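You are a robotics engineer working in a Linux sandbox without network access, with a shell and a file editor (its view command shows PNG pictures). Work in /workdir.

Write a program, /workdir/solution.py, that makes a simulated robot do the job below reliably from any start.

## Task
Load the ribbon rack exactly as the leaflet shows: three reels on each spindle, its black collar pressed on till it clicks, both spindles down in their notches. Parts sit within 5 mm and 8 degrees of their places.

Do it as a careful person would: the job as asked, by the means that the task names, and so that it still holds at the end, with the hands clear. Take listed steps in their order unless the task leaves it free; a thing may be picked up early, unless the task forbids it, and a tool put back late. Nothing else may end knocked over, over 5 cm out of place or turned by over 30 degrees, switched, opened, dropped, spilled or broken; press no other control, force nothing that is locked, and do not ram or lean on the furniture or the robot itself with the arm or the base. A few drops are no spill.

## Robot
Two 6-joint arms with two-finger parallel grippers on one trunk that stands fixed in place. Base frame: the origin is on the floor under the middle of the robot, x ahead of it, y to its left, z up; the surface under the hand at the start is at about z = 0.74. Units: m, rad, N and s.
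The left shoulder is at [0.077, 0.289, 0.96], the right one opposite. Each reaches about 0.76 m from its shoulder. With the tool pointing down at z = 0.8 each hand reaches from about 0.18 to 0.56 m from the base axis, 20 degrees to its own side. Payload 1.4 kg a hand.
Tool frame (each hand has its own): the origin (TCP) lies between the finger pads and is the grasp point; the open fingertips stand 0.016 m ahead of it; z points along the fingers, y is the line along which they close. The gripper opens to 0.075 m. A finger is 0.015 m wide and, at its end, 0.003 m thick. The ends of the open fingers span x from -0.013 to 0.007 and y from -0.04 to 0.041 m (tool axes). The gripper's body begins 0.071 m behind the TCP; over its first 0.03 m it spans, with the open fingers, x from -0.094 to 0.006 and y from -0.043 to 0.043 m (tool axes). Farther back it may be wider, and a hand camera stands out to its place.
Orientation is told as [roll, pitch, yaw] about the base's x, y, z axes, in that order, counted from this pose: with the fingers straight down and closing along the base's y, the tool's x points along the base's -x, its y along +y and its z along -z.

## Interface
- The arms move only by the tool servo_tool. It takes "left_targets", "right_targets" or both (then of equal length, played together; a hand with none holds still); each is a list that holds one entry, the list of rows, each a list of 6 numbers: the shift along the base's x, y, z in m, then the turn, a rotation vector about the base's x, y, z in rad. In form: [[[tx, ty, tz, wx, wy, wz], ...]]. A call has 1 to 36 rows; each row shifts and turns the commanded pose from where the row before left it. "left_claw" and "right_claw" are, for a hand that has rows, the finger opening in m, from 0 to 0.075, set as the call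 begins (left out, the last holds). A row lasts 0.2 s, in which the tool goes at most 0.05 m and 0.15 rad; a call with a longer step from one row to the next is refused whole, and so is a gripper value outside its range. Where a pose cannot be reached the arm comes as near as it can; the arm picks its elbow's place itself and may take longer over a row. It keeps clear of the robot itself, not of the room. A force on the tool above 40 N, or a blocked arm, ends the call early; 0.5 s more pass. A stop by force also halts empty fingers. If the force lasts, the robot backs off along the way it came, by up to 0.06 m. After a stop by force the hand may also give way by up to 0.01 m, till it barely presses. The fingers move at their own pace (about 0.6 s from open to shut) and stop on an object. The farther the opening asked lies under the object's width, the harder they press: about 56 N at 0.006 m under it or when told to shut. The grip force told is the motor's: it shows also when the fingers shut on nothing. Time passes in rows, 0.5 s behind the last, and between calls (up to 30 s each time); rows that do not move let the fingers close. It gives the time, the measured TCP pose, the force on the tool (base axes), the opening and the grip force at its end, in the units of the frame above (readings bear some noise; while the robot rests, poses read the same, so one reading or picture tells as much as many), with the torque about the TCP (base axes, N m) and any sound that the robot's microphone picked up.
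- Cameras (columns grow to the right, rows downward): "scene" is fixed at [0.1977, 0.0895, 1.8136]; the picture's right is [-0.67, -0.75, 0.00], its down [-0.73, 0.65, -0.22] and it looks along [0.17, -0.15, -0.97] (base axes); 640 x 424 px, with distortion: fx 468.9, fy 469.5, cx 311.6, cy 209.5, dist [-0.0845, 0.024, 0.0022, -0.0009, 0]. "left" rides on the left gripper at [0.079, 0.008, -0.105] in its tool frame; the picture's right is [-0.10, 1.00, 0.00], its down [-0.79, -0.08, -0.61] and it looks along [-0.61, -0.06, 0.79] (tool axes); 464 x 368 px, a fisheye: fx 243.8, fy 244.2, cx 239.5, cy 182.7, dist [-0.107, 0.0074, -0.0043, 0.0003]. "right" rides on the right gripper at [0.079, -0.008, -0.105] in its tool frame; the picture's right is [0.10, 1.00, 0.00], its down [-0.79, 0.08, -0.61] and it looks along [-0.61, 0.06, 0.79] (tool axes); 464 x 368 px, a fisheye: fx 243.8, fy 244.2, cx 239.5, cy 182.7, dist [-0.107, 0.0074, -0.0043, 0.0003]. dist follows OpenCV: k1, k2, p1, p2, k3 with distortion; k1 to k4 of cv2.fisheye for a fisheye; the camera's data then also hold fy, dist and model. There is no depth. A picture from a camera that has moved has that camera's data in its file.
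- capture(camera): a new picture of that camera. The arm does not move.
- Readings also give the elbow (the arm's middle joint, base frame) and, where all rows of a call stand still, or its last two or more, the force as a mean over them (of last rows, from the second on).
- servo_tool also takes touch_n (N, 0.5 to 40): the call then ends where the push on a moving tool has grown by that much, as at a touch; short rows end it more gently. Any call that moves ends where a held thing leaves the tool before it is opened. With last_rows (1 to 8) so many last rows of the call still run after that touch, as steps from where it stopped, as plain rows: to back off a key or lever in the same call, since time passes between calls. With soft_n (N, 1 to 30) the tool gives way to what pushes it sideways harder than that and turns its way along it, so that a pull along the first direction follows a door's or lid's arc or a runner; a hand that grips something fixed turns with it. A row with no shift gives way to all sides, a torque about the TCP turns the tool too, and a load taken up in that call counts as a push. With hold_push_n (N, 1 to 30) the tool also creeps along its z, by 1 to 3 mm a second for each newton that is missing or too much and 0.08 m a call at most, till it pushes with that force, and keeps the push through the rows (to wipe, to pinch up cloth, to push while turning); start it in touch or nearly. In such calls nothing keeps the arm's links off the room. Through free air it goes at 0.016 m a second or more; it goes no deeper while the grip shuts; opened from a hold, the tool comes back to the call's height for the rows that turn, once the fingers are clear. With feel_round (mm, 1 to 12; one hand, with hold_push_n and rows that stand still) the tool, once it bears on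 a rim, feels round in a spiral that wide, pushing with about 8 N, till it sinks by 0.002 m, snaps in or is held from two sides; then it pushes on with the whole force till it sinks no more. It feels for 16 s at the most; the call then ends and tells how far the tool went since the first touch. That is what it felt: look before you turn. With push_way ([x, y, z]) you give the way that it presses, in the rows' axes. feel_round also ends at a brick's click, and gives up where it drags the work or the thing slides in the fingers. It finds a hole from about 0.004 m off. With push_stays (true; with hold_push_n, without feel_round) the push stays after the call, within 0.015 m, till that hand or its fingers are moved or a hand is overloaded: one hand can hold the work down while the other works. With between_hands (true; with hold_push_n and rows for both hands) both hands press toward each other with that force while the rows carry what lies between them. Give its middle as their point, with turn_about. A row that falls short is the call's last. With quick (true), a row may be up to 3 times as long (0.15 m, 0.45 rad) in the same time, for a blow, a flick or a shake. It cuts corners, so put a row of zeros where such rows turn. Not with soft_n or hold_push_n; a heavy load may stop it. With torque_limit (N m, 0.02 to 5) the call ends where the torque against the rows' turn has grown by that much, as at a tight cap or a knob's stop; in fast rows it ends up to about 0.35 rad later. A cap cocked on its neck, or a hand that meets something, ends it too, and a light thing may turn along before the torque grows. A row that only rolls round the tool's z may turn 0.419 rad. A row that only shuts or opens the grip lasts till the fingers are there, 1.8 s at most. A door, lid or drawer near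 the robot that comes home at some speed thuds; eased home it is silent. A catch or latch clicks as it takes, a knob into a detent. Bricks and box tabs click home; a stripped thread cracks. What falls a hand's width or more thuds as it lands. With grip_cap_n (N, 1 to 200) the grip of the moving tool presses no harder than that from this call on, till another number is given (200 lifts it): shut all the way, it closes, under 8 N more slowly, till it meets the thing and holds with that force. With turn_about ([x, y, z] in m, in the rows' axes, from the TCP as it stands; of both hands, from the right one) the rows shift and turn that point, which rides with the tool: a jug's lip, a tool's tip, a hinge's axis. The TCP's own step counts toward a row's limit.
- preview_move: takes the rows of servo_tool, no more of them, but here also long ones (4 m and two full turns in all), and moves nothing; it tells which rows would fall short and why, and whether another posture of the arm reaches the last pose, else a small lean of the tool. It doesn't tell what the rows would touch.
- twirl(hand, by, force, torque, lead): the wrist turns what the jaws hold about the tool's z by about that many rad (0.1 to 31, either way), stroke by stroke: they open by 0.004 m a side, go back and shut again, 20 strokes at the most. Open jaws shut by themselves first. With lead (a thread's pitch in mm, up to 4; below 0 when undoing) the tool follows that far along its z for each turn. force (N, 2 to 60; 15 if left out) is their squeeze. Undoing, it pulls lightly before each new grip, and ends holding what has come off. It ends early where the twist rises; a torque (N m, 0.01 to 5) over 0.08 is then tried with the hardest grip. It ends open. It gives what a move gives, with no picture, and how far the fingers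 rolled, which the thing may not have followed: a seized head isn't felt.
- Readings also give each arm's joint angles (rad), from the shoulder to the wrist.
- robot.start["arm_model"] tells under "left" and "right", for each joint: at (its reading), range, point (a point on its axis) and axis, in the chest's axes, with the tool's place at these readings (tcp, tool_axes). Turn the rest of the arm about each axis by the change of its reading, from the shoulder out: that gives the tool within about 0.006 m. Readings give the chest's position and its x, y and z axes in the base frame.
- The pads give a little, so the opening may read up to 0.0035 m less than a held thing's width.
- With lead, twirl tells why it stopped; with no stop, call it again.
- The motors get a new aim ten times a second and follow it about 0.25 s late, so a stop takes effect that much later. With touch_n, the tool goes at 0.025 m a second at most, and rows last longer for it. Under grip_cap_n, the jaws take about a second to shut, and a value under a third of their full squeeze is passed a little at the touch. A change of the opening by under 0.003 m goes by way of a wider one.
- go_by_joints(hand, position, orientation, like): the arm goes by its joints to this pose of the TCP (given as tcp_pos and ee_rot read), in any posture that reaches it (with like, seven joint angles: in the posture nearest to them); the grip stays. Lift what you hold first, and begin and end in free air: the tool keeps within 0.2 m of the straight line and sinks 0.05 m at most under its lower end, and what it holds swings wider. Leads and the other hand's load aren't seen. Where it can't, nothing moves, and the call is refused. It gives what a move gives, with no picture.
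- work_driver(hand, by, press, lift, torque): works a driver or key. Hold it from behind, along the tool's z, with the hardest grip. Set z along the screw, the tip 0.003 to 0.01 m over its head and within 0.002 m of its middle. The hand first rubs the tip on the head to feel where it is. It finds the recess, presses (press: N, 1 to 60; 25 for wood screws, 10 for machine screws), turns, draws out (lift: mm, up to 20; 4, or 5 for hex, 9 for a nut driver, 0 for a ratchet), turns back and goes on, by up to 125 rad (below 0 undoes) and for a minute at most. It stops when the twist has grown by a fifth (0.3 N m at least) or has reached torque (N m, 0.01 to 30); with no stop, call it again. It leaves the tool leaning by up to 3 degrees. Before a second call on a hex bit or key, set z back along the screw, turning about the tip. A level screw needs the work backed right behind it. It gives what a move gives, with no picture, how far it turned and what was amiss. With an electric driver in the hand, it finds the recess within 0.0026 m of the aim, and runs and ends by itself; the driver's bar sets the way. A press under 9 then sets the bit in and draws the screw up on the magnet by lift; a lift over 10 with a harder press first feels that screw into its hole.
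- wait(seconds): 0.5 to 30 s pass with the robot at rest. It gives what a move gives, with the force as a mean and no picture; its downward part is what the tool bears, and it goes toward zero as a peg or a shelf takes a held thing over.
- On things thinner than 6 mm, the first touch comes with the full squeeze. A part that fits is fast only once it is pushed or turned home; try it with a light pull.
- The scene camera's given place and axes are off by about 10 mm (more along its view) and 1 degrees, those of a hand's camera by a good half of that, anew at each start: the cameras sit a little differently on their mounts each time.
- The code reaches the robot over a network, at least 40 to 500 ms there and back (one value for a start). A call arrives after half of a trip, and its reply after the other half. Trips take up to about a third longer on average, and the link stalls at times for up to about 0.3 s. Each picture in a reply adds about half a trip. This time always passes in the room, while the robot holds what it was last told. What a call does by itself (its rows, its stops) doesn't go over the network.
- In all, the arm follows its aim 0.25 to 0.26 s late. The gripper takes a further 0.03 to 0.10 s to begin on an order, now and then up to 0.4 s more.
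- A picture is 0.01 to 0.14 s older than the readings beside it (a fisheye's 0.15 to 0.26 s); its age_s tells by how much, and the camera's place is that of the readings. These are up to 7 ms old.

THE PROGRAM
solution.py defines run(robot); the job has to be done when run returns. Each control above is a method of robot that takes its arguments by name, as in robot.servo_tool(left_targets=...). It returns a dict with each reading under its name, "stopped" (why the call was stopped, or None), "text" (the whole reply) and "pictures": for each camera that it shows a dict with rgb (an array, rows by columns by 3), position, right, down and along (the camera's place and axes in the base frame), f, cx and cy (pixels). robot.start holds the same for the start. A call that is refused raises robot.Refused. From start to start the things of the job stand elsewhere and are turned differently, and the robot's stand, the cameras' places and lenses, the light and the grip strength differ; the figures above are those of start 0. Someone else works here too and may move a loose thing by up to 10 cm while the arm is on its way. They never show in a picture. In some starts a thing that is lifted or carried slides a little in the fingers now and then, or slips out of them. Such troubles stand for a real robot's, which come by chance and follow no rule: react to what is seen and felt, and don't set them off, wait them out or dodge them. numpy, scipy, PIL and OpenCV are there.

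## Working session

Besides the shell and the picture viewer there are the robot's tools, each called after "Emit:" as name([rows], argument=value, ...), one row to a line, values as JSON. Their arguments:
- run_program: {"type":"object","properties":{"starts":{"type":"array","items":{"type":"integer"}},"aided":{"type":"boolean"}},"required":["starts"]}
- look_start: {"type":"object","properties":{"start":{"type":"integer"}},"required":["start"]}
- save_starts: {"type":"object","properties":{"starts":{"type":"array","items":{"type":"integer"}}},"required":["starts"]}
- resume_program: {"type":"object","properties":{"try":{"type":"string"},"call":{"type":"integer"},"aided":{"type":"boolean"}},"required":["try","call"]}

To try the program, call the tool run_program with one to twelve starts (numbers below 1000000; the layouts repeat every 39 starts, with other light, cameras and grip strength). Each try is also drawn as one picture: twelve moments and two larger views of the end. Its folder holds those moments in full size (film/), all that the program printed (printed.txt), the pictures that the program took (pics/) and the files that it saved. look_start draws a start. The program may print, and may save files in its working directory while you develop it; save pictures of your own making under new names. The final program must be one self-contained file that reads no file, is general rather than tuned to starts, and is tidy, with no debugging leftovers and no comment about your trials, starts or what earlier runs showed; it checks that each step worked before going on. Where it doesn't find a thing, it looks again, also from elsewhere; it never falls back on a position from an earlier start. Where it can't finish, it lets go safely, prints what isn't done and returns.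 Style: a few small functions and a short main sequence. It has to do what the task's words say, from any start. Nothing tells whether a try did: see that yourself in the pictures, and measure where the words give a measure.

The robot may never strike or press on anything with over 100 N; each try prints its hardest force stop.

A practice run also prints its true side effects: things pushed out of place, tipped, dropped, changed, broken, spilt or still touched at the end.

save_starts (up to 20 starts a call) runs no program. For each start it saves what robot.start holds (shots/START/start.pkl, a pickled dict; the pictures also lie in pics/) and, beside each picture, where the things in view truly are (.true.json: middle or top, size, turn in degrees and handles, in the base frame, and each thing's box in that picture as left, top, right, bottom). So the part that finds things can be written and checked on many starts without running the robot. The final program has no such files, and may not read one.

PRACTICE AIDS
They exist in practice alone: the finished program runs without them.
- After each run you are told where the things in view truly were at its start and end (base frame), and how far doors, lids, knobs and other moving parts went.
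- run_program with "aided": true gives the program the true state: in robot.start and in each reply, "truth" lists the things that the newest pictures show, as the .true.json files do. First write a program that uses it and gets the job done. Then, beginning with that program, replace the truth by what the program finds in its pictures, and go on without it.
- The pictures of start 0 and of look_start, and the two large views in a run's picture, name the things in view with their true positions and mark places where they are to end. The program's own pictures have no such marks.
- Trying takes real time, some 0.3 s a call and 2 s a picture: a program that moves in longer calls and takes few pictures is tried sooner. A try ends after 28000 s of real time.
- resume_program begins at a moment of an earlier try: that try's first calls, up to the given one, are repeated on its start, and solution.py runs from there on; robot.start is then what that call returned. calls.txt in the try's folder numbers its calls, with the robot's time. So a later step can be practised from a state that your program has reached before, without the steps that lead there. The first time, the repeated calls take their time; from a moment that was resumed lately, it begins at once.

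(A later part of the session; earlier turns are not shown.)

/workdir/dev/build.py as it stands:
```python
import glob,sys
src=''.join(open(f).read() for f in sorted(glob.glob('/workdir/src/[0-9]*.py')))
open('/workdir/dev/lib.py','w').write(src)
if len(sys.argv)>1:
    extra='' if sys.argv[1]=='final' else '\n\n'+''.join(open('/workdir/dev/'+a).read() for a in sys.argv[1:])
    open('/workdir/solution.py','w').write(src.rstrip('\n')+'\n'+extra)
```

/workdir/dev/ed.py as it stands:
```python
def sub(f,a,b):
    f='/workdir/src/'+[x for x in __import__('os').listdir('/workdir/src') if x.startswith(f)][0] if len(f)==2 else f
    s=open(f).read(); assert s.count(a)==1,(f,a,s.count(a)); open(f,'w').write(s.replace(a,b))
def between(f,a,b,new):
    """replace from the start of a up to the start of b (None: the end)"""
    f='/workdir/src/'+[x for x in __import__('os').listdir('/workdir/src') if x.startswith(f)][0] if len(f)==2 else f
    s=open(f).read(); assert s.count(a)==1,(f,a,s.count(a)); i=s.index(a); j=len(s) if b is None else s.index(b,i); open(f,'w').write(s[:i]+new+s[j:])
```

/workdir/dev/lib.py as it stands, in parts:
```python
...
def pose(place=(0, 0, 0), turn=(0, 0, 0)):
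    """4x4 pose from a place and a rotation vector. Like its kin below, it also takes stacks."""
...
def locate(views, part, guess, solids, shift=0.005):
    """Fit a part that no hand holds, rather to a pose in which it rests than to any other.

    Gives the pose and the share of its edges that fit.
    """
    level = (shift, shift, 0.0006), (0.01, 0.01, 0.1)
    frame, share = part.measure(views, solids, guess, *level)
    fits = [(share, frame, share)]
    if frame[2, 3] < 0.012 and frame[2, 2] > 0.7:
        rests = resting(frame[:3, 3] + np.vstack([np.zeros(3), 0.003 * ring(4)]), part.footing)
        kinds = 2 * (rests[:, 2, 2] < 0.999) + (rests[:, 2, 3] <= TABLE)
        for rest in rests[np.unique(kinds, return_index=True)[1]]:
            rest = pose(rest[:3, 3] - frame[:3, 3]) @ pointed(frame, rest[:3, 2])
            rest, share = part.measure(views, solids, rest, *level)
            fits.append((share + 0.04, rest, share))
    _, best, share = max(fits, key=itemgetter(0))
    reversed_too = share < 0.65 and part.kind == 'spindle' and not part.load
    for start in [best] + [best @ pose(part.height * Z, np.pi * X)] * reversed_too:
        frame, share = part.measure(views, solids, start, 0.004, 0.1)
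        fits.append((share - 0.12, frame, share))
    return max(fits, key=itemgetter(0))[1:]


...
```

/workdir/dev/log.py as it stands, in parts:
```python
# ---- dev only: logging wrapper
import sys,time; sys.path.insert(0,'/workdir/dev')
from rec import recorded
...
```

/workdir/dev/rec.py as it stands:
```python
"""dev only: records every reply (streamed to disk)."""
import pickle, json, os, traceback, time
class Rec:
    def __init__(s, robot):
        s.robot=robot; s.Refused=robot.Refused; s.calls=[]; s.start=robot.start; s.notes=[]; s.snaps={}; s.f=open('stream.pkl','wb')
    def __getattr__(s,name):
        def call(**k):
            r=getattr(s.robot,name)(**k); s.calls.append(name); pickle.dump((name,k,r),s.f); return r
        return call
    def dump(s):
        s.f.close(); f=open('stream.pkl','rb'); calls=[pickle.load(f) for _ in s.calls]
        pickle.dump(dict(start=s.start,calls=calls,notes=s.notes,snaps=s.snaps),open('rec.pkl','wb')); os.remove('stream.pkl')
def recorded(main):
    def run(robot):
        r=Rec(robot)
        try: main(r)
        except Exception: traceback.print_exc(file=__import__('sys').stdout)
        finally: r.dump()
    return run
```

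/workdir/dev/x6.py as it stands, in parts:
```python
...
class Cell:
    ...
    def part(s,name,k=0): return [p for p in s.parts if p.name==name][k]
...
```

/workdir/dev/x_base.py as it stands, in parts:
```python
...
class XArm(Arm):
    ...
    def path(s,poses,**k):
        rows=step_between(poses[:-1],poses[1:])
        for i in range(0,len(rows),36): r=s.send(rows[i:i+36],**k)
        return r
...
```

Emit:
run_program(starts=[121,126,174,252,158,160,161,165,129,130,132,133], aided=true)

```text
start 121: the program ran to its end; ended at 41 s after 19 calls; force stops 0; side effects: none; picture: runs/030_start121/film.png
truly, at the start (base frame, m): wooden spindle middle [0.471, -0.089, 0.813], turned -117.0 degrees; red ribbon reel middle [0.254, -0.064, 0.76], turned 30.0 degrees; white ribbon reel middle [0.274, 0.304, 0.76], turned 150.0 degrees; green ribbon reel middle [0.264, 0.158, 0.76], turned -11.0 degrees; wooden spindle middle [0.338, -0.084, 0.813], turned 177.0 degrees; blue ribbon reel middle [0.29, -0.281, 0.76], turned 1.0 degrees; yellow ribbon reel middle [0.458, 0.157, 0.76], turned 65.0 degrees; pink ribbon reel middle [0.44, -0.262, 0.76], turned 41.0 degrees; black collar middle [0.515, 0.328, 0.755], turned -106.0 degrees; black collar middle [0.527, 0.034, 0.755], turned 81.0 degrees; ribbon rack middle [0.41, 0.035, 0.796], turned -90.0 degrees; ribbon project board middle [0.39, 0.035, 0.754], turned -90.0 degrees
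truly, at the end (base frame, m): wooden spindle middle [0.471, -0.089, 0.813], turned -117.0 degrees; red ribbon reel middle [0.254, -0.064, 0.76], turned 30.0 degrees; white ribbon reel middle [0.274, 0.304, 0.76], turned 150.0 degrees; green ribbon reel middle [0.264, 0.158, 0.76], turned -11.0 degrees; wooden spindle middle [0.338, -0.084, 0.813], turned 177.0 degrees; blue ribbon reel middle [0.29, -0.281, 0.76], turned 1.0 degrees; yellow ribbon reel middle [0.458, 0.157, 0.76], turned 65.0 degrees; pink ribbon reel middle [0.44, -0.262, 0.76], turned 41.0 degrees; black collar middle [0.515, 0.328, 0.755], turned -106.0 degrees; black collar middle [0.527, 0.034, 0.755], turned 81.0 degrees; ribbon rack middle [0.41, 0.035, 0.796], turned -90.0 degrees; ribbon project board middle [0.39, 0.035, 0.754], turned -90.0 degrees; ribbon leaflet middle [0.712, 0.034, 0.873], turned -97.0 degrees

start 126: the program ran to its end; ended at 40 s after 19 calls; force stops 0; side effects: none; picture: runs/030_start126/film.png
truly, at the start (base frame, m): wooden spindle middle [0.598, -0.073, 0.804], turned -169.0 degrees; red ribbon reel middle [0.433, -0.344, 0.76], turned 145.0 degrees; white ribbon reel middle [0.56, 0.249, 0.76], turned 6.0 degrees; green ribbon reel middle [0.436, 0.204, 0.76], turned 98.0 degrees; wooden spindle middle [0.604, 0.041, 0.804], turned -166.0 degrees; blue ribbon reel middle [0.385, -0.132, 0.76], turned 15.0 degrees; yellow ribbon reel middle [0.452, 0.374, 0.751], turned 28.0 degrees; pink ribbon reel middle [0.332, -0.331, 0.76], turned -66.0 degrees; black collar middle [0.456, 0.291, 0.755], turned 156.0 degrees; black collar middle [0.557, -0.194, 0.755], turned 84.0 degrees; ribbon rack middle [0.46, -0.015, 0.796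], turned -90.0 degrees; ribbon project board middle [0.44, -0.015, 0.754], turned -90.0 degrees
truly, at the end (base frame, m): wooden spindle middle [0.598, -0.073, 0.804], turned -169.0 degrees; red ribbon reel middle [0.433, -0.344, 0.76], turned 145.0 degrees; white ribbon reel middle [0.56, 0.249, 0.76], turned 6.0 degrees; green ribbon reel middle [0.436, 0.204, 0.76], turned 98.0 degrees; wooden spindle middle [0.604, 0.041, 0.804], turned -166.0 degrees; blue ribbon reel middle [0.385, -0.132, 0.76], turned 15.0 degrees; yellow ribbon reel middle [0.452, 0.374, 0.751], turned 28.0 degrees; pink ribbon reel middle [0.332, -0.331, 0.76], turned -66.0 degrees; black collar middle [0.456, 0.291, 0.755], turned 156.0 degrees; black collar middle [0.557, -0.194, 0.755], turned 84.0 degrees; ribbon rack middle [0.46, -0.015, 0.796], turned -90.0 degrees; ribbon project board middle [0.44, -0.015, 0.754], turned -90.0 degrees; ribbon leaflet middle [0.769, -0.018, 0.873], turned -84.0 degrees

start 174: the program ran to its end; ended at 49 s after 20 calls; force stops 0; side effects: none; picture: runs/030_start174/film.png
truly, at the start (base frame, m): wooden spindle middle [0.322, 0.134, 0.813], turned 146.0 degrees; red ribbon reel middle [0.738, -0.035, 0.76], turned 114.0 degrees; white ribbon reel middle [0.462, 0.201, 0.76], turned -67.0 degrees; green ribbon reel middle [0.25, 0.168, 0.76], turned -42.0 degrees; wooden spindle middle [0.496, -0.172, 0.804], turned 135.0 degrees; blue ribbon reel middle [0.679, -0.151, 0.76], turned -163.0 degrees; yellow ribbon reel middle [0.327, 0.047, 0.76], turned -26.0 degrees; pink ribbon reel middle [0.793, -0.146, 0.758], turned -146.0 degrees; black collar middle [0.537, -0.049, 0.755], turned 47.0 degrees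; black collar middle [0.606, -0.252, 0.755], turned 46.0 degrees; ribbon rack middle [0.513, 0.067, 0.796], turned -45.0 degrees; ribbon project board middle [0.499, 0.053, 0.754], turned -45.0 degrees; ribbon leaflet middle [0.651, 0.34, 0.873], turned -57.0 degrees
truly, at the end (base frame, m): wooden spindle middle [0.322, 0.134, 0.813], turned 146.0 degrees; red ribbon reel middle [0.738, -0.035, 0.76], turned 114.0 degrees; white ribbon reel middle [0.462, 0.201, 0.76], turned -67.0 degrees; green ribbon reel middle [0.25, 0.168, 0.76], turned -42.0 degrees; wooden spindle middle [0.496, -0.172, 0.804], turned 135.0 degrees; blue ribbon reel middle [0.679, -0.151, 0.76], turned -163.0 degrees; yellow ribbon reel middle [0.327, 0.047, 0.76], turned -26.0 degrees; pink ribbon reel middle [0.793, -0.146, 0.758], turned -146.0 degrees; black collar middle [0.537, -0.049, 0.755], turned 47.0 degrees; black collar middle [0.606, -0.252, 0.755], turned 46.0 degrees; ribbon rack middle [0.513, 0.067, 0.796], turned -45.0 degrees; ribbon project board middle [0.499, 0.053, 0.754], turned -45.0 degrees; ribbon leaflet middle [0.651, 0.34, 0.873], turned -57.0 degrees

start 252: the program ran to its end; ended at 51 s after 20 calls; force stops 0; side effects: none; picture: runs/030_start252/film.png
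truly, at the start (base frame, m): wooden spindle middle [0.322, 0.134, 0.813], turned 146.0 degrees; red ribbon reel middle [0.738, -0.035, 0.76], turned 114.0 degrees; white ribbon reel middle [0.462, 0.201, 0.76], turned -67.0 degrees; green ribbon reel middle [0.25, 0.168, 0.76], turned -42.0 degrees; wooden spindle middle [0.496, -0.172, 0.804], turned 135.0 degrees; blue ribbon reel middle [0.679, -0.151, 0.76], turned -163.0 degrees; yellow ribbon reel middle [0.327, 0.047, 0.76], turned -26.0 degrees; pink ribbon reel middle [0.793, -0.146, 0.758], turned -146.0 degrees; black collar middle [0.537, -0.05, 0.755], turned 47.0 degrees; black collar middle [0.606, -0.252, 0.755], turned 45.0 degrees; ribbon rack middle [0.513, 0.067, 0.796], turned -45.0 degrees; ribbon project board middle [0.499, 0.053, 0.754], turned -45.0 degrees; ribbon leaflet middle [0.651, 0.34, 0.873], turned -57.0 degrees
truly, at the end (base frame, m): wooden spindle middle [0.322, 0.134, 0.813], turned 146.0 degrees; red ribbon reel middle [0.738, -0.035, 0.76], turned 114.0 degrees; white ribbon reel middle [0.462, 0.201, 0.76], turned -67.0 degrees; green ribbon reel middle [0.25, 0.168, 0.76], turned -42.0 degrees; wooden spindle middle [0.496, -0.172, 0.804], turned 135.0 degrees; blue ribbon reel middle [0.679, -0.151, 0.76], turned -163.0 degrees; yellow ribbon reel middle [0.327, 0.047, 0.76], turned -26.0 degrees; pink ribbon reel middle [0.793, -0.146, 0.758], turned -146.0 degrees; black collar middle [0.537, -0.05, 0.755], turned 47.0 degrees; black collar middle [0.606, -0.252, 0.755], turned 45.0 degrees; ribbon rack middle [0.513, 0.067, 0.796], turned -45.0 degrees; ribbon project board middle [0.499, 0.053, 0.754], turned -45.0 degrees; ribbon leaflet middle [0.651,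 0.34, 0.873], turned -57.0 degrees

start 158: the program ran to its end; ended at 37 s after 19 calls; force stops 0; side effects: none; picture: runs/030_start158/film.png
truly, at the start (base frame, m): wooden spindle middle [0.297, -0.054, 0.813], turned 160.0 degrees; red ribbon reel middle [0.323, 0.021, 0.76], turned 38.0 degrees; white ribbon reel middle [0.331, 0.326, 0.76], turned 71.0 degrees; green ribbon reel middle [0.505, 0.406, 0.76], turned -40.0 degrees; wooden spindle middle [0.342, 0.158, 0.813], turned -169.0 degrees; blue ribbon reel middle [0.448, -0.207, 0.76], turned -90.0 degrees; yellow ribbon reel middle [0.526, 0.199, 0.76], turned -114.0 degrees; pink ribbon reel middle [0.588, 0.039, 0.76], turned 15.0 degrees; black collar middle [0.345, 0.404, 0.755], turned 154.0 degrees; black collar middle [0.488, -0.049, 0.755], turned -43.0 degrees; ribbon rack middle [0.46, 0.085, 0.796], turned -90.0 degrees; ribbon project board middle [0.44, 0.085, 0.754], turned -90.0 degrees
truly, at the end (base frame, m): wooden spindle middle [0.297, -0.054, 0.813], turned 160.0 degrees; red ribbon reel middle [0.323, 0.021, 0.76], turned 38.0 degrees; white ribbon reel middle [0.331, 0.326, 0.76], turned 71.0 degrees; green ribbon reel middle [0.505, 0.406, 0.76], turned -40.0 degrees; wooden spindle middle [0.342, 0.158, 0.813], turned -169.0 degrees; blue ribbon reel middle [0.448, -0.207, 0.76], turned -90.0 degrees; yellow ribbon reel middle [0.526, 0.199, 0.76], turned -114.0 degrees; pink ribbon reel middle [0.588, 0.039, 0.76], turned 15.0 degrees; black collar middle [0.345, 0.404, 0.755], turned 154.0 degrees; black collar middle [0.488, -0.049, 0.755], turned -43.0 degrees; ribbon rack middle [0.46, 0.085, 0.796], turned -90.0 degrees; ribbon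 project board middle [0.44, 0.085, 0.754], turned -90.0 degrees

start 160: the program ran to its end; ended at 39 s after 19 calls; force stops 0; side effects: none; picture: runs/030_start160/film.png
truly, at the start (base frame, m): wooden spindle middle [0.471, -0.089, 0.813], turned -117.0 degrees; red ribbon reel middle [0.254, -0.064, 0.76], turned 30.0 degrees; white ribbon reel middle [0.274, 0.304, 0.76], turned 150.0 degrees; green ribbon reel middle [0.264, 0.158, 0.76], turned -12.0 degrees; wooden spindle middle [0.338, -0.084, 0.813], turned 177.0 degrees; blue ribbon reel middle [0.29, -0.281, 0.76], turned 1.0 degrees; yellow ribbon reel middle [0.458, 0.157, 0.76], turned 65.0 degrees; pink ribbon reel middle [0.44, -0.262, 0.76], turned 41.0 degrees; black collar middle [0.515, 0.328, 0.755], turned -106.0 degrees; black collar middle [0.527, 0.034, 0.755], turned 81.0 degrees; ribbon rack middle [0.41, 0.035, 0.796], turned -90.0 degrees; ribbon project board middle [0.39, 0.035, 0.754], turned -90.0 degrees
truly, at the end (base frame, m): wooden spindle middle [0.471, -0.089, 0.813], turned -117.0 degrees; red ribbon reel middle [0.254, -0.064, 0.76], turned 30.0 degrees; white ribbon reel middle [0.274, 0.304, 0.76], turned 150.0 degrees; green ribbon reel middle [0.264, 0.158, 0.76], turned -12.0 degrees; wooden spindle middle [0.338, -0.084, 0.813], turned 177.0 degrees; blue ribbon reel middle [0.29, -0.281, 0.76], turned 1.0 degrees; yellow ribbon reel middle [0.458, 0.157, 0.76], turned 65.0 degrees; pink ribbon reel middle [0.44, -0.262, 0.76], turned 41.0 degrees; black collar middle [0.515, 0.328, 0.755], turned -106.0 degrees; black collar middle [0.527, 0.034, 0.755], turned 81.0 degrees; ribbon rack middle [0.41, 0.035, 0.796],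 turned -90.0 degrees; ribbon project board middle [0.39, 0.035, 0.754], turned -90.0 degrees; ribbon leaflet middle [0.712, 0.034, 0.873], turned -97.0 degrees

start 161: the program ran to its end; ended at 36 s after 19 calls; force stops 0; side effects: none; picture: runs/030_start161/film.png
truly, at the start (base frame, m): wooden spindle middle [0.301, 0.323, 0.813], turned 13.0 degrees; red ribbon reel middle [0.528, -0.154, 0.76], turned -101.0 degrees; white ribbon reel middle [0.434, 0.318, 0.76], turned 106.0 degrees; green ribbon reel middle [0.324, 0.156, 0.76], turned -15.0 degrees; wooden spindle middle [0.635, -0.224, 0.751], turned -93.0 degrees; blue ribbon reel middle [0.437, -0.342, 0.751], turned -169.0 degrees; yellow ribbon reel middle [0.513, 0.218, 0.76], turned 100.0 degrees; pink ribbon reel middle [0.329, -0.23, 0.76], turned 178.0 degrees; black collar middle [0.408, 0.4, 0.746], turned -52.0 degrees; black collar middle [0.509, -0.077, 0.755], turned -65.0 degrees; ribbon rack middle [0.41, 0.035, 0.796], turned -90.0 degrees; ribbon project board middle [0.39, 0.035, 0.754], turned -90.0 degrees
truly, at the end (base frame, m): wooden spindle middle [0.301, 0.323, 0.813], turned 13.0 degrees; red ribbon reel middle [0.528, -0.154, 0.76], turned -101.0 degrees; white ribbon reel middle [0.434, 0.318, 0.76], turned 106.0 degrees; green ribbon reel middle [0.324, 0.156, 0.76], turned -15.0 degrees; wooden spindle middle [0.635, -0.224, 0.751], turned -93.0 degrees; blue ribbon reel middle [0.437, -0.342, 0.751], turned -169.0 degrees; yellow ribbon reel middle [0.513, 0.218, 0.76], turned 100.0 degrees; pink ribbon reel middle [0.329, -0.23, 0.76], turned 178.0 degrees; black collar middle [0.408, 0.4, 0.746], turned -52.0 degrees; black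 collar middle [0.509, -0.077, 0.755], turned -65.0 degrees; ribbon rack middle [0.41, 0.035, 0.796], turned -90.0 degrees; ribbon project board middle [0.39, 0.035, 0.754], turned -90.0 degrees; ribbon leaflet middle [0.702, 0.037, 0.873], turned -93.0 degrees

start 165: the program ran to its end; ended at 38 s after 19 calls; force stops 0; side effects: none; picture: runs/030_start165/film.png
truly, at the start (base frame, m): wooden spindle middle [0.598, -0.073, 0.804], turned -169.0 degrees; red ribbon reel middle [0.433, -0.344, 0.76], turned 145.0 degrees; white ribbon reel middle [0.56, 0.249, 0.76], turned 6.0 degrees; green ribbon reel middle [0.436, 0.204, 0.76], turned 98.0 degrees; wooden spindle middle [0.604, 0.041, 0.804], turned -166.0 degrees; blue ribbon reel middle [0.385, -0.132, 0.76], turned 15.0 degrees; yellow ribbon reel middle [0.452, 0.374, 0.751], turned 28.0 degrees; pink ribbon reel middle [0.332, -0.331, 0.76], turned -66.0 degrees; black collar middle [0.456, 0.291, 0.755], turned 156.0 degrees; black collar middle [0.557, -0.194, 0.755], turned 84.0 degrees; ribbon rack middle [0.46, -0.015, 0.796], turned -90.0 degrees; ribbon project board middle [0.44, -0.015, 0.754], turned -90.0 degrees
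truly, at the end (base frame, m): wooden spindle middle [0.598, -0.073, 0.804], turned -169.0 degrees; red ribbon reel middle [0.433, -0.344, 0.76], turned 145.0 degrees; white ribbon reel middle [0.56, 0.249, 0.76], turned 6.0 degrees; green ribbon reel middle [0.436, 0.204, 0.76], turned 98.0 degrees; wooden spindle middle [0.604, 0.041, 0.804], turned -166.0 degrees; blue ribbon reel middle [0.385, -0.132, 0.76], turned 15.0 degrees; yellow ribbon reel middle [0.452, 0.374, 0.751], turned 28.0 degrees; pink ribbon reel middle [0.332, -0.331, 0.76], turned -66.0 degrees; black collar middle [0.456, 0.291, 0.755], turned 156.0 degrees; black collar middle [0.557, -0.194, 0.755], turned 84.0 degrees; ribbon rack middle [0.46, -0.015, 0.796], turned -90.0 degrees; ribbon project board middle [0.44, -0.015, 0.754], turned -90.0 degrees; ribbon leaflet middle [0.769, -0.018, 0.873], turned -84.0 degrees

start 129: the program ran to its end; ended at 47 s after 19 calls; force stops 0; side effects: none; picture: runs/030_start129/film.png
truly, at the start (base frame, m): wooden spindle middle [0.243, 0.034, 0.813], turned -6.0 degrees; red ribbon reel middle [0.491, -0.202, 0.76], turned -14.0 degrees; white ribbon reel middle [0.429, 0.208, 0.76], turned 29.0 degrees; green ribbon reel middle [0.411, 0.301, 0.76], turned -95.0 degrees; wooden spindle middle [0.472, -0.32, 0.804], turned 69.0 degrees; blue ribbon reel middle [0.263, -0.21, 0.76], turned 143.0 degrees; yellow ribbon reel middle [0.399, 0.412, 0.751], turned 81.0 degrees; pink ribbon reel middle [0.359, -0.197, 0.76], turned 119.0 degrees; black collar middle [0.311, 0.272, 0.755], turned 24.0 degrees; black collar middle [0.343, -0.064, 0.755], turned 146.0 degrees; ribbon rack middle [0.41, 0.035, 0.796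], turned -90.0 degrees; ribbon project board middle [0.39, 0.035, 0.754], turned -90.0 degrees; ribbon leaflet middle [0.657, 0.023, 0.873], turned -90.0 degrees
truly, at the end (base frame, m): wooden spindle middle [0.243, 0.034, 0.813], turned -6.0 degrees; red ribbon reel middle [0.491, -0.202, 0.76], turned -14.0 degrees; white ribbon reel middle [0.429, 0.208, 0.76], turned 29.0 degrees; green ribbon reel middle [0.411, 0.301, 0.76], turned -95.0 degrees; wooden spindle middle [0.472, -0.32, 0.804], turned 69.0 degrees; blue ribbon reel middle [0.263, -0.21, 0.76], turned 143.0 degrees; yellow ribbon reel middle [0.399, 0.412, 0.751], turned 81.0 degrees; pink ribbon reel middle [0.359, -0.197, 0.76], turned 119.0 degrees; black collar middle [0.311, 0.272, 0.755], turned 24.0 degrees; black collar middle [0.343, -0.064, 0.755], turned 146.0 degrees; ribbon rack middle [0.41, 0.035, 0.796], turned -90.0 degrees; ribbon project board middle [0.39, 0.035, 0.754], turned -90.0 degrees; ribbon leaflet middle [0.657, 0.023, 0.873], turned -90.0 degrees

start 130: the program ran to its end; ended at 37 s after 19 calls; force stops 0; side effects: none; picture: runs/030_start130/film.png
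truly, at the start (base frame, m): wooden spindle middle [0.331, -0.215, 0.813], turned -69.0 degrees; red ribbon reel middle [0.512, -0.216, 0.76], turned -16.0 degrees; white ribbon reel middle [0.261, -0.033, 0.76], turned 31.0 degrees; green ribbon reel middle [0.243, 0.092, 0.76], turned 176.0 degrees; wooden spindle middle [0.276, -0.158, 0.813], turned -177.0 degrees; blue ribbon reel middle [0.427, -0.246, 0.76], turned 12.0 degrees; yellow ribbon reel middle [0.546, -0.052, 0.759], turned -86.0 degrees; pink ribbon reel middle [0.419, -0.411, 0.759], turned 160.0 degrees; black collar middle [0.245, 0.208, 0.755], turned 55.0 degrees; black collar middle [0.521, -0.444, 0.746], turned -169.0 degrees; ribbon rack middle [0.41, -0.065, 0.796], turned -90.0 degrees; ribbon project board middle [0.39, -0.065, 0.754], turned -90.0 degrees; ribbon leaflet middle [0.707, -0.103, 0.873], turned -86.0 degrees
truly, at the end (base frame, m): wooden spindle middle [0.331, -0.215, 0.813], turned -69.0 degrees; red ribbon reel middle [0.512, -0.216, 0.76], turned -16.0 degrees; white ribbon reel middle [0.261, -0.033, 0.76], turned 31.0 degrees; green ribbon reel middle [0.243, 0.092, 0.76], turned 176.0 degrees; wooden spindle middle [0.276, -0.158, 0.813], turned -177.0 degrees; blue ribbon reel middle [0.427, -0.246, 0.76], turned 12.0 degrees; yellow ribbon reel middle [0.546, -0.052, 0.759], turned -86.0 degrees; pink ribbon reel middle [0.419, -0.411, 0.759], turned 160.0 degrees; black collar middle [0.245, 0.208, 0.755], turned 55.0 degrees; black collar middle [0.521, -0.444, 0.746], turned -169.0 degrees; ribbon rack middle [0.41, -0.065, 0.796], turned -90.0 degrees; ribbon project board middle [0.39, -0.065, 0.754], turned -90.0 degrees; ribbon leaflet middle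 [0.707, -0.103, 0.873], turned -86.0 degrees

start 132: the program ran to its end; ended at 39 s after 19 calls; force stops 0; side effects: none; picture: runs/030_start132/film.png
truly, at the start (base frame, m): wooden spindle middle [0.301, 0.407, 0.804], turned -63.0 degrees; red ribbon reel middle [0.472, -0.17, 0.76], turned 35.0 degrees; white ribbon reel middle [0.216, 0.261, 0.76], turned -35.0 degrees; green ribbon reel middle [0.332, 0.237, 0.76], turned -71.0 degrees; wooden spindle middle [0.343, -0.162, 0.813], turned 105.0 degrees; blue ribbon reel middle [0.206, -0.258, 0.76], turned -174.0 degrees; yellow ribbon reel middle [0.47, 0.168, 0.76], turned -80.0 degrees; pink ribbon reel middle [0.336, -0.355, 0.751], turned 73.0 degrees; black collar middle [0.205, -0.069, 0.755], turned -11.0 degrees; black collar middle [0.466, -0.078, 0.755], turned 122.0 degrees; ribbon rack middle [0.36, 0.035, 0.796], turned -90.0 degrees; ribbon project board middle [0.34, 0.035, 0.754], turned -90.0 degrees; ribbon leaflet middle [0.669, 0.1, 0.873], turned -82.0 degrees
truly, at the end (base frame, m): wooden spindle middle [0.301, 0.407, 0.804], turned -63.0 degrees; red ribbon reel middle [0.472, -0.17, 0.76], turned 35.0 degrees; white ribbon reel middle [0.216, 0.261, 0.76], turned -35.0 degrees; green ribbon reel middle [0.332, 0.237, 0.76], turned -71.0 degrees; wooden spindle middle [0.343, -0.162, 0.813], turned 105.0 degrees; blue ribbon reel middle [0.206, -0.258, 0.76], turned -174.0 degrees; yellow ribbon reel middle [0.47, 0.168, 0.76], turned -80.0 degrees; pink ribbon reel middle [0.336, -0.355, 0.751], turned 73.0 degrees; black collar middle [0.205, -0.069, 0.755], turned -11.0 degrees; black collar middle [0.466, -0.078, 0.755], turned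 122.0 degrees; ribbon rack middle [0.36, 0.035, 0.796], turned -90.0 degrees; ribbon project board middle [0.34, 0.035, 0.754], turned -90.0 degrees

start 133: the program ran to its end; ended at 43 s after 19 calls; force stops 0; side effects: none; picture: runs/030_start133/film.png
truly, at the start (base frame, m): wooden spindle middle [0.3, -0.023, 0.813], turned -174.0 degrees; red ribbon reel middle [0.37, -0.447, 0.751], turned 155.0 degrees; white ribbon reel middle [0.41, 0.137, 0.76], turned -115.0 degrees; green ribbon reel middle [0.396, 0.266, 0.76], turned -107.0 degrees; wooden spindle middle [0.587, 0.063, 0.813], turned 165.0 degrees; blue ribbon reel middle [0.498, -0.342, 0.76], turned 179.0 degrees; yellow ribbon reel middle [0.518, 0.122, 0.76], turned 20.0 degrees; pink ribbon reel middle [0.332, -0.321, 0.76], turned -87.0 degrees; black collar middle [0.394, 0.063, 0.755], turned 93.0 degrees; black collar middle [0.419, -0.318, 0.755], turned -146.0 degrees; ribbon rack middle [0.46, -0.065, 0.796], turned -90.0 degrees; ribbon project board middle [0.44, -0.065, 0.754], turned -90.0 degrees
truly, at the end (base frame, m): wooden spindle middle [0.3, -0.023, 0.813], turned -174.0 degrees; red ribbon reel middle [0.37, -0.447, 0.751], turned 155.0 degrees; white ribbon reel middle [0.41, 0.137, 0.76], turned -115.0 degrees; green ribbon reel middle [0.396, 0.266, 0.76], turned -107.0 degrees; wooden spindle middle [0.587, 0.063, 0.813], turned 165.0 degrees; blue ribbon reel middle [0.498, -0.342, 0.76], turned 179.0 degrees; yellow ribbon reel middle [0.518, 0.122, 0.76], turned 20.0 degrees; pink ribbon reel middle [0.332, -0.321, 0.76], turned -87.0 degrees; black collar middle [0.394, 0.063, 0.755], turned 93.0 degrees; black collar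 middle [0.419, -0.318, 0.755], turned -146.0 degrees; ribbon rack middle [0.46, -0.065, 0.796], turned -90.0 degrees; ribbon project board middle [0.44, -0.065, 0.754], turned -90.0 degrees; ribbon leaflet middle [0.769, -0.058, 0.873], turned -78.0 degrees
```

```bash
cd /workdir && tail -25 runs/030_start121/log.txt | cut -c1-200
```

```text
    part.pose = find_part(views, part, self.solids())
                ~~~~~~~~~^^^^^^^^^^^^^^^^^^^^^^^^^^^^
  File "solution.py", line 704, in find_part
    found = best_match(views, part, resting(places[:, None] + nearby, part.footing), solids)
  File "solution.py", line 1703, in <lambda>
    new=lambda *a,**k: f(old,*a,**k)
                       ~^^^^^^^^^^^^
  File "solution.py", line 1733, in _
    D['finding']=1; r=f(views,s,*a,**k); D.pop('finding')
                      ~^^^^^^^^^^^^^^^^
  File "solution.py", line 689, in best_match
    frame, share = locate(near, part, frame, solids)
                   ~~~~~~^^^^^^^^^^^^^^^^^^^^^^^^^^^
  File "solution.py", line 1703, in <lambda>
    new=lambda *a,**k: f(old,*a,**k)
                       ~^^^^^^^^^^^^
  File "solution.py", line 1726, in _
    D['quiet']=[]; r=f(views,s,guess,*a,**k); q=D.pop('quiet')
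                     ~^^^^^^^^^^^^^^^^^^^^^^
  File "solution.py", line 666, in locate
    for start in [best] + [best @ pose(part.height * Z, np.pi * X)] * reversed_too:
                          ~~~~~~~~~~~~~~~~~~~~~~~~~~~~~~~~~~~~~~~~~~^~~~~~~~~~~~~~
TypeError: can't multiply sequence by non-int of type 'numpy.bool'

  19    40s END rss 227 cpu 12
```

```bash
cd /workdir && cat > /tmp/e4.py <<'EOF'
import sys; sys.path.insert(0,'/workdir/dev')
from ed import *
sub('06','''    reversed_too = share < 0.65 and part.kind == 'spindle' and not part.load
    for start in [best] + [best @ pose(part.height * Z, np.pi * X)] * reversed_too:
''','''    either_way = part.kind == 'spindle' and not part.load and share < 0.65
    for start in [best, best @ pose(part.height * Z, np.pi * X)] if either_way else [best]:
''')
EOF
python3 /tmp/e4.py; python3 dev/build.py log.py; cat dev/t_surv.py; timeout 550 python3 dev/t_surv.py "030*"
```

```text
"""finder on recorded surveys: t_surv.py "glob" [verbose names]"""
import os,sys,glob,time,pickle; sys.path.insert(0,'/workdir/dev')
import lib
from ov import *
np.set_printoptions(precision=0,suppress=True,linewidth=200)
def truths(d,upto=18):
    T={}
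    for r in [d['start']]+[c[2] for c in d['calls'][:upto]]:
        for t in r.get('truth',[]): T.setdefault((t['name'],tuple(np.round(t['centre'],2))),t)
    T=list(T.values()); b=[t for t in T if 'board' in t['name']][0]
    B=pose((*b['centre'][:2],.749),(b['yaw']+90)*DEG*Z); out=[]
    for t in T:
        n=t['name'].split(); n='spindle' if 'spindle' in n else 'collar' if 'collar' in n else n[0] if 'reel' in n else None
        if n: out.append((n,apply(inverse(B),np.array(t['centre'])),t['tilt']))
    return B,out
def survey_views(d):
    V=[]
    for n in d['notes']:
        if n['call']>0 and len(V)<8 and d['calls'][n['call']-1][0]=='capture' and n['pose'][2,3]>.2 and n['call']<21: V.append(noted(d,n['call']))
    return V
def load(path):
    if not os.path.exists(path+'/surv.pkl'):
        d=pickle.load(open(path+'/rec.pkl','rb')); d=dict(d,calls=d['calls'][:21],snaps={},notes=[n for n in d['notes'] if n['call']<21])
        class R: start=d['start']
        d['furniture']=Cell(R).furniture; pickle.dump(d,open(path+'/surv.pkl','wb'))
    d=pickle.load(open(path+'/surv.pkl','rb')); V=survey_views(d); V[0].furniture=d['furniture']; return (V,*truths(d))
if __name__=='__main__':
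  verbose=sys.argv[2].split(',') if len(sys.argv)>2 else []
  for path in sorted(p for g in sys.argv[1].split(',') for p in glob.glob('/workdir/runs/'+g)):
    V,B,T=load(path); c=object.__new__(Cell); c.furniture=V[0].furniture; c.spindles=[]
    c.loose=[Part(name) for names in RECIPE for name in ('spindle',*names)]; t=time.time(); it=iter(V); c.inspect=lambda p:[v for v in [next(it,None)] if v]
    log=[]; old=lib.locate
    def m(views,s,guess,*a,**k):
        r=old(views,s,guess,*a,**k); log.append((s,len(views),presence(V,s,r[0][None])[0],r)); return r
    lib.locate=m; c.survey(); lib.locate=old; t=time.time()-t; out=[]
    err=lambda p,f:min([1e3*norm(p.middle(f)-x) for n,x,_ in T if n==p.name]+[999])
    terr=lambda p:min([(norm(p.middle(p.pose)-x),abs(angle(p.pose[:3,2],Z)/DEG-tl)) for n,x,tl in T if n==p.name]+[(9,0)])[1]
    for p in c.loose:
        e=None if p.pose is None else err(p,p.pose); bad=e is None or e>4 or terr(p)>6
        if bad: out.append('%s %s'%(p.name,e and '%.0fmm %.0fdeg'%(e,terr(p))))
        if e is None or e>6 or p.name in verbose: out.append('\n      ['+' | '.join('v%d p%.2f s%.2f e%.0f'%(n,sc,r[1],err(p,r[0])) for s,n,sc,r in log if s is p)+'] '+str([(x*1e3,tl) for n,x,tl in T if n==p.name])+'\n')
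    good=[(sc**.5*r[1],sc,r[1],s.name) for s,n,sc,r in log if s.pose is not None and r[0] is s.pose]; bad=[(sc**.5*r[1],sc,r[1],s.name) for s,n,sc,r in log if err(s,r[0])>12]
    print(path[-2:],len(V),'%.0fs'%t,'weakest %.2f p%.2f s%.2f %s'%min(good),'| false %.2f p%.2f s%.2f %s'%max(bad+[(0,0,0,'')]),*out,flush=True)
21 8 8s weakest 0.57 p0.55 s0.77 blue | false 0.00 p0.00 s0.00 
26 8 9s weakest 0.45 p0.56 s0.60 yellow | false 0.00 p0.00 s0.00 
29 8 8s weakest 0.40 p0.35 s0.67 yellow | false 0.00 p0.00 s0.00 
30 8 8s weakest 0.58 p0.58 s0.76 spindle | false 0.00 p0.00 s0.00 
32 8 8s weakest 0.52 p0.51 s0.72 spindle | false 0.04 p0.05 s0.15 pink pink None 
      [v2 p0.22 s0.46 e1 | v2 p0.22 s0.46 e1 | v2 p0.05 s0.15 e16 | v2 p0.10 s0.35 e3] [(array([  -4., -390.,    2.]), 0)]

33 8 8s weakest 0.39 p0.30 s0.72 red | false 0.00 p0.00 s0.00 
58 8 8s weakest 0.57 p0.54 s0.78 spindle | false 0.00 p0.00 s0.00 
60 8 8s weakest 0.56 p0.57 s0.74 blue | false 0.00 p0.00 s0.00 
61 8 19s weakest 0.54 p0.66 s0.67 blue | false 0.16 p0.36 s0.27 spindle spindle None 
      [v3 p0.44 s0.38 e9 | v3 p0.26 s0.23 e66 | v2 p0.20 s0.32 e31 | v3 p0.61 s0.78 e0 | v3 p0.02 s0.20 e79 | v3 p0.11 s0.19 e220 | v3 p0.32 s0.43 e5 | v1 p0.23 s0.13 e66 | v1 p0.20 s0.13 e62 | v3 p0.36 s0.27 e28 | v3 p0.18 s0.24 e207 | v3 p0.15 s0.42 e102] [(array([-89., 288.,  64.]), 0), (array([ 245., -259.,    2.]), 97)]

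65 8 8s weakest 0.50 p0.65 s0.62 yellow | false 0.00 p0.00 s0.00 
74 8 8s weakest 0.42 p0.44 s0.64 green | false 0.00 p0.00 s0.00 
52 8 7s weakest 0.41 p0.42 s0.62 green | false 0.00 p0.00 s0.00 
```

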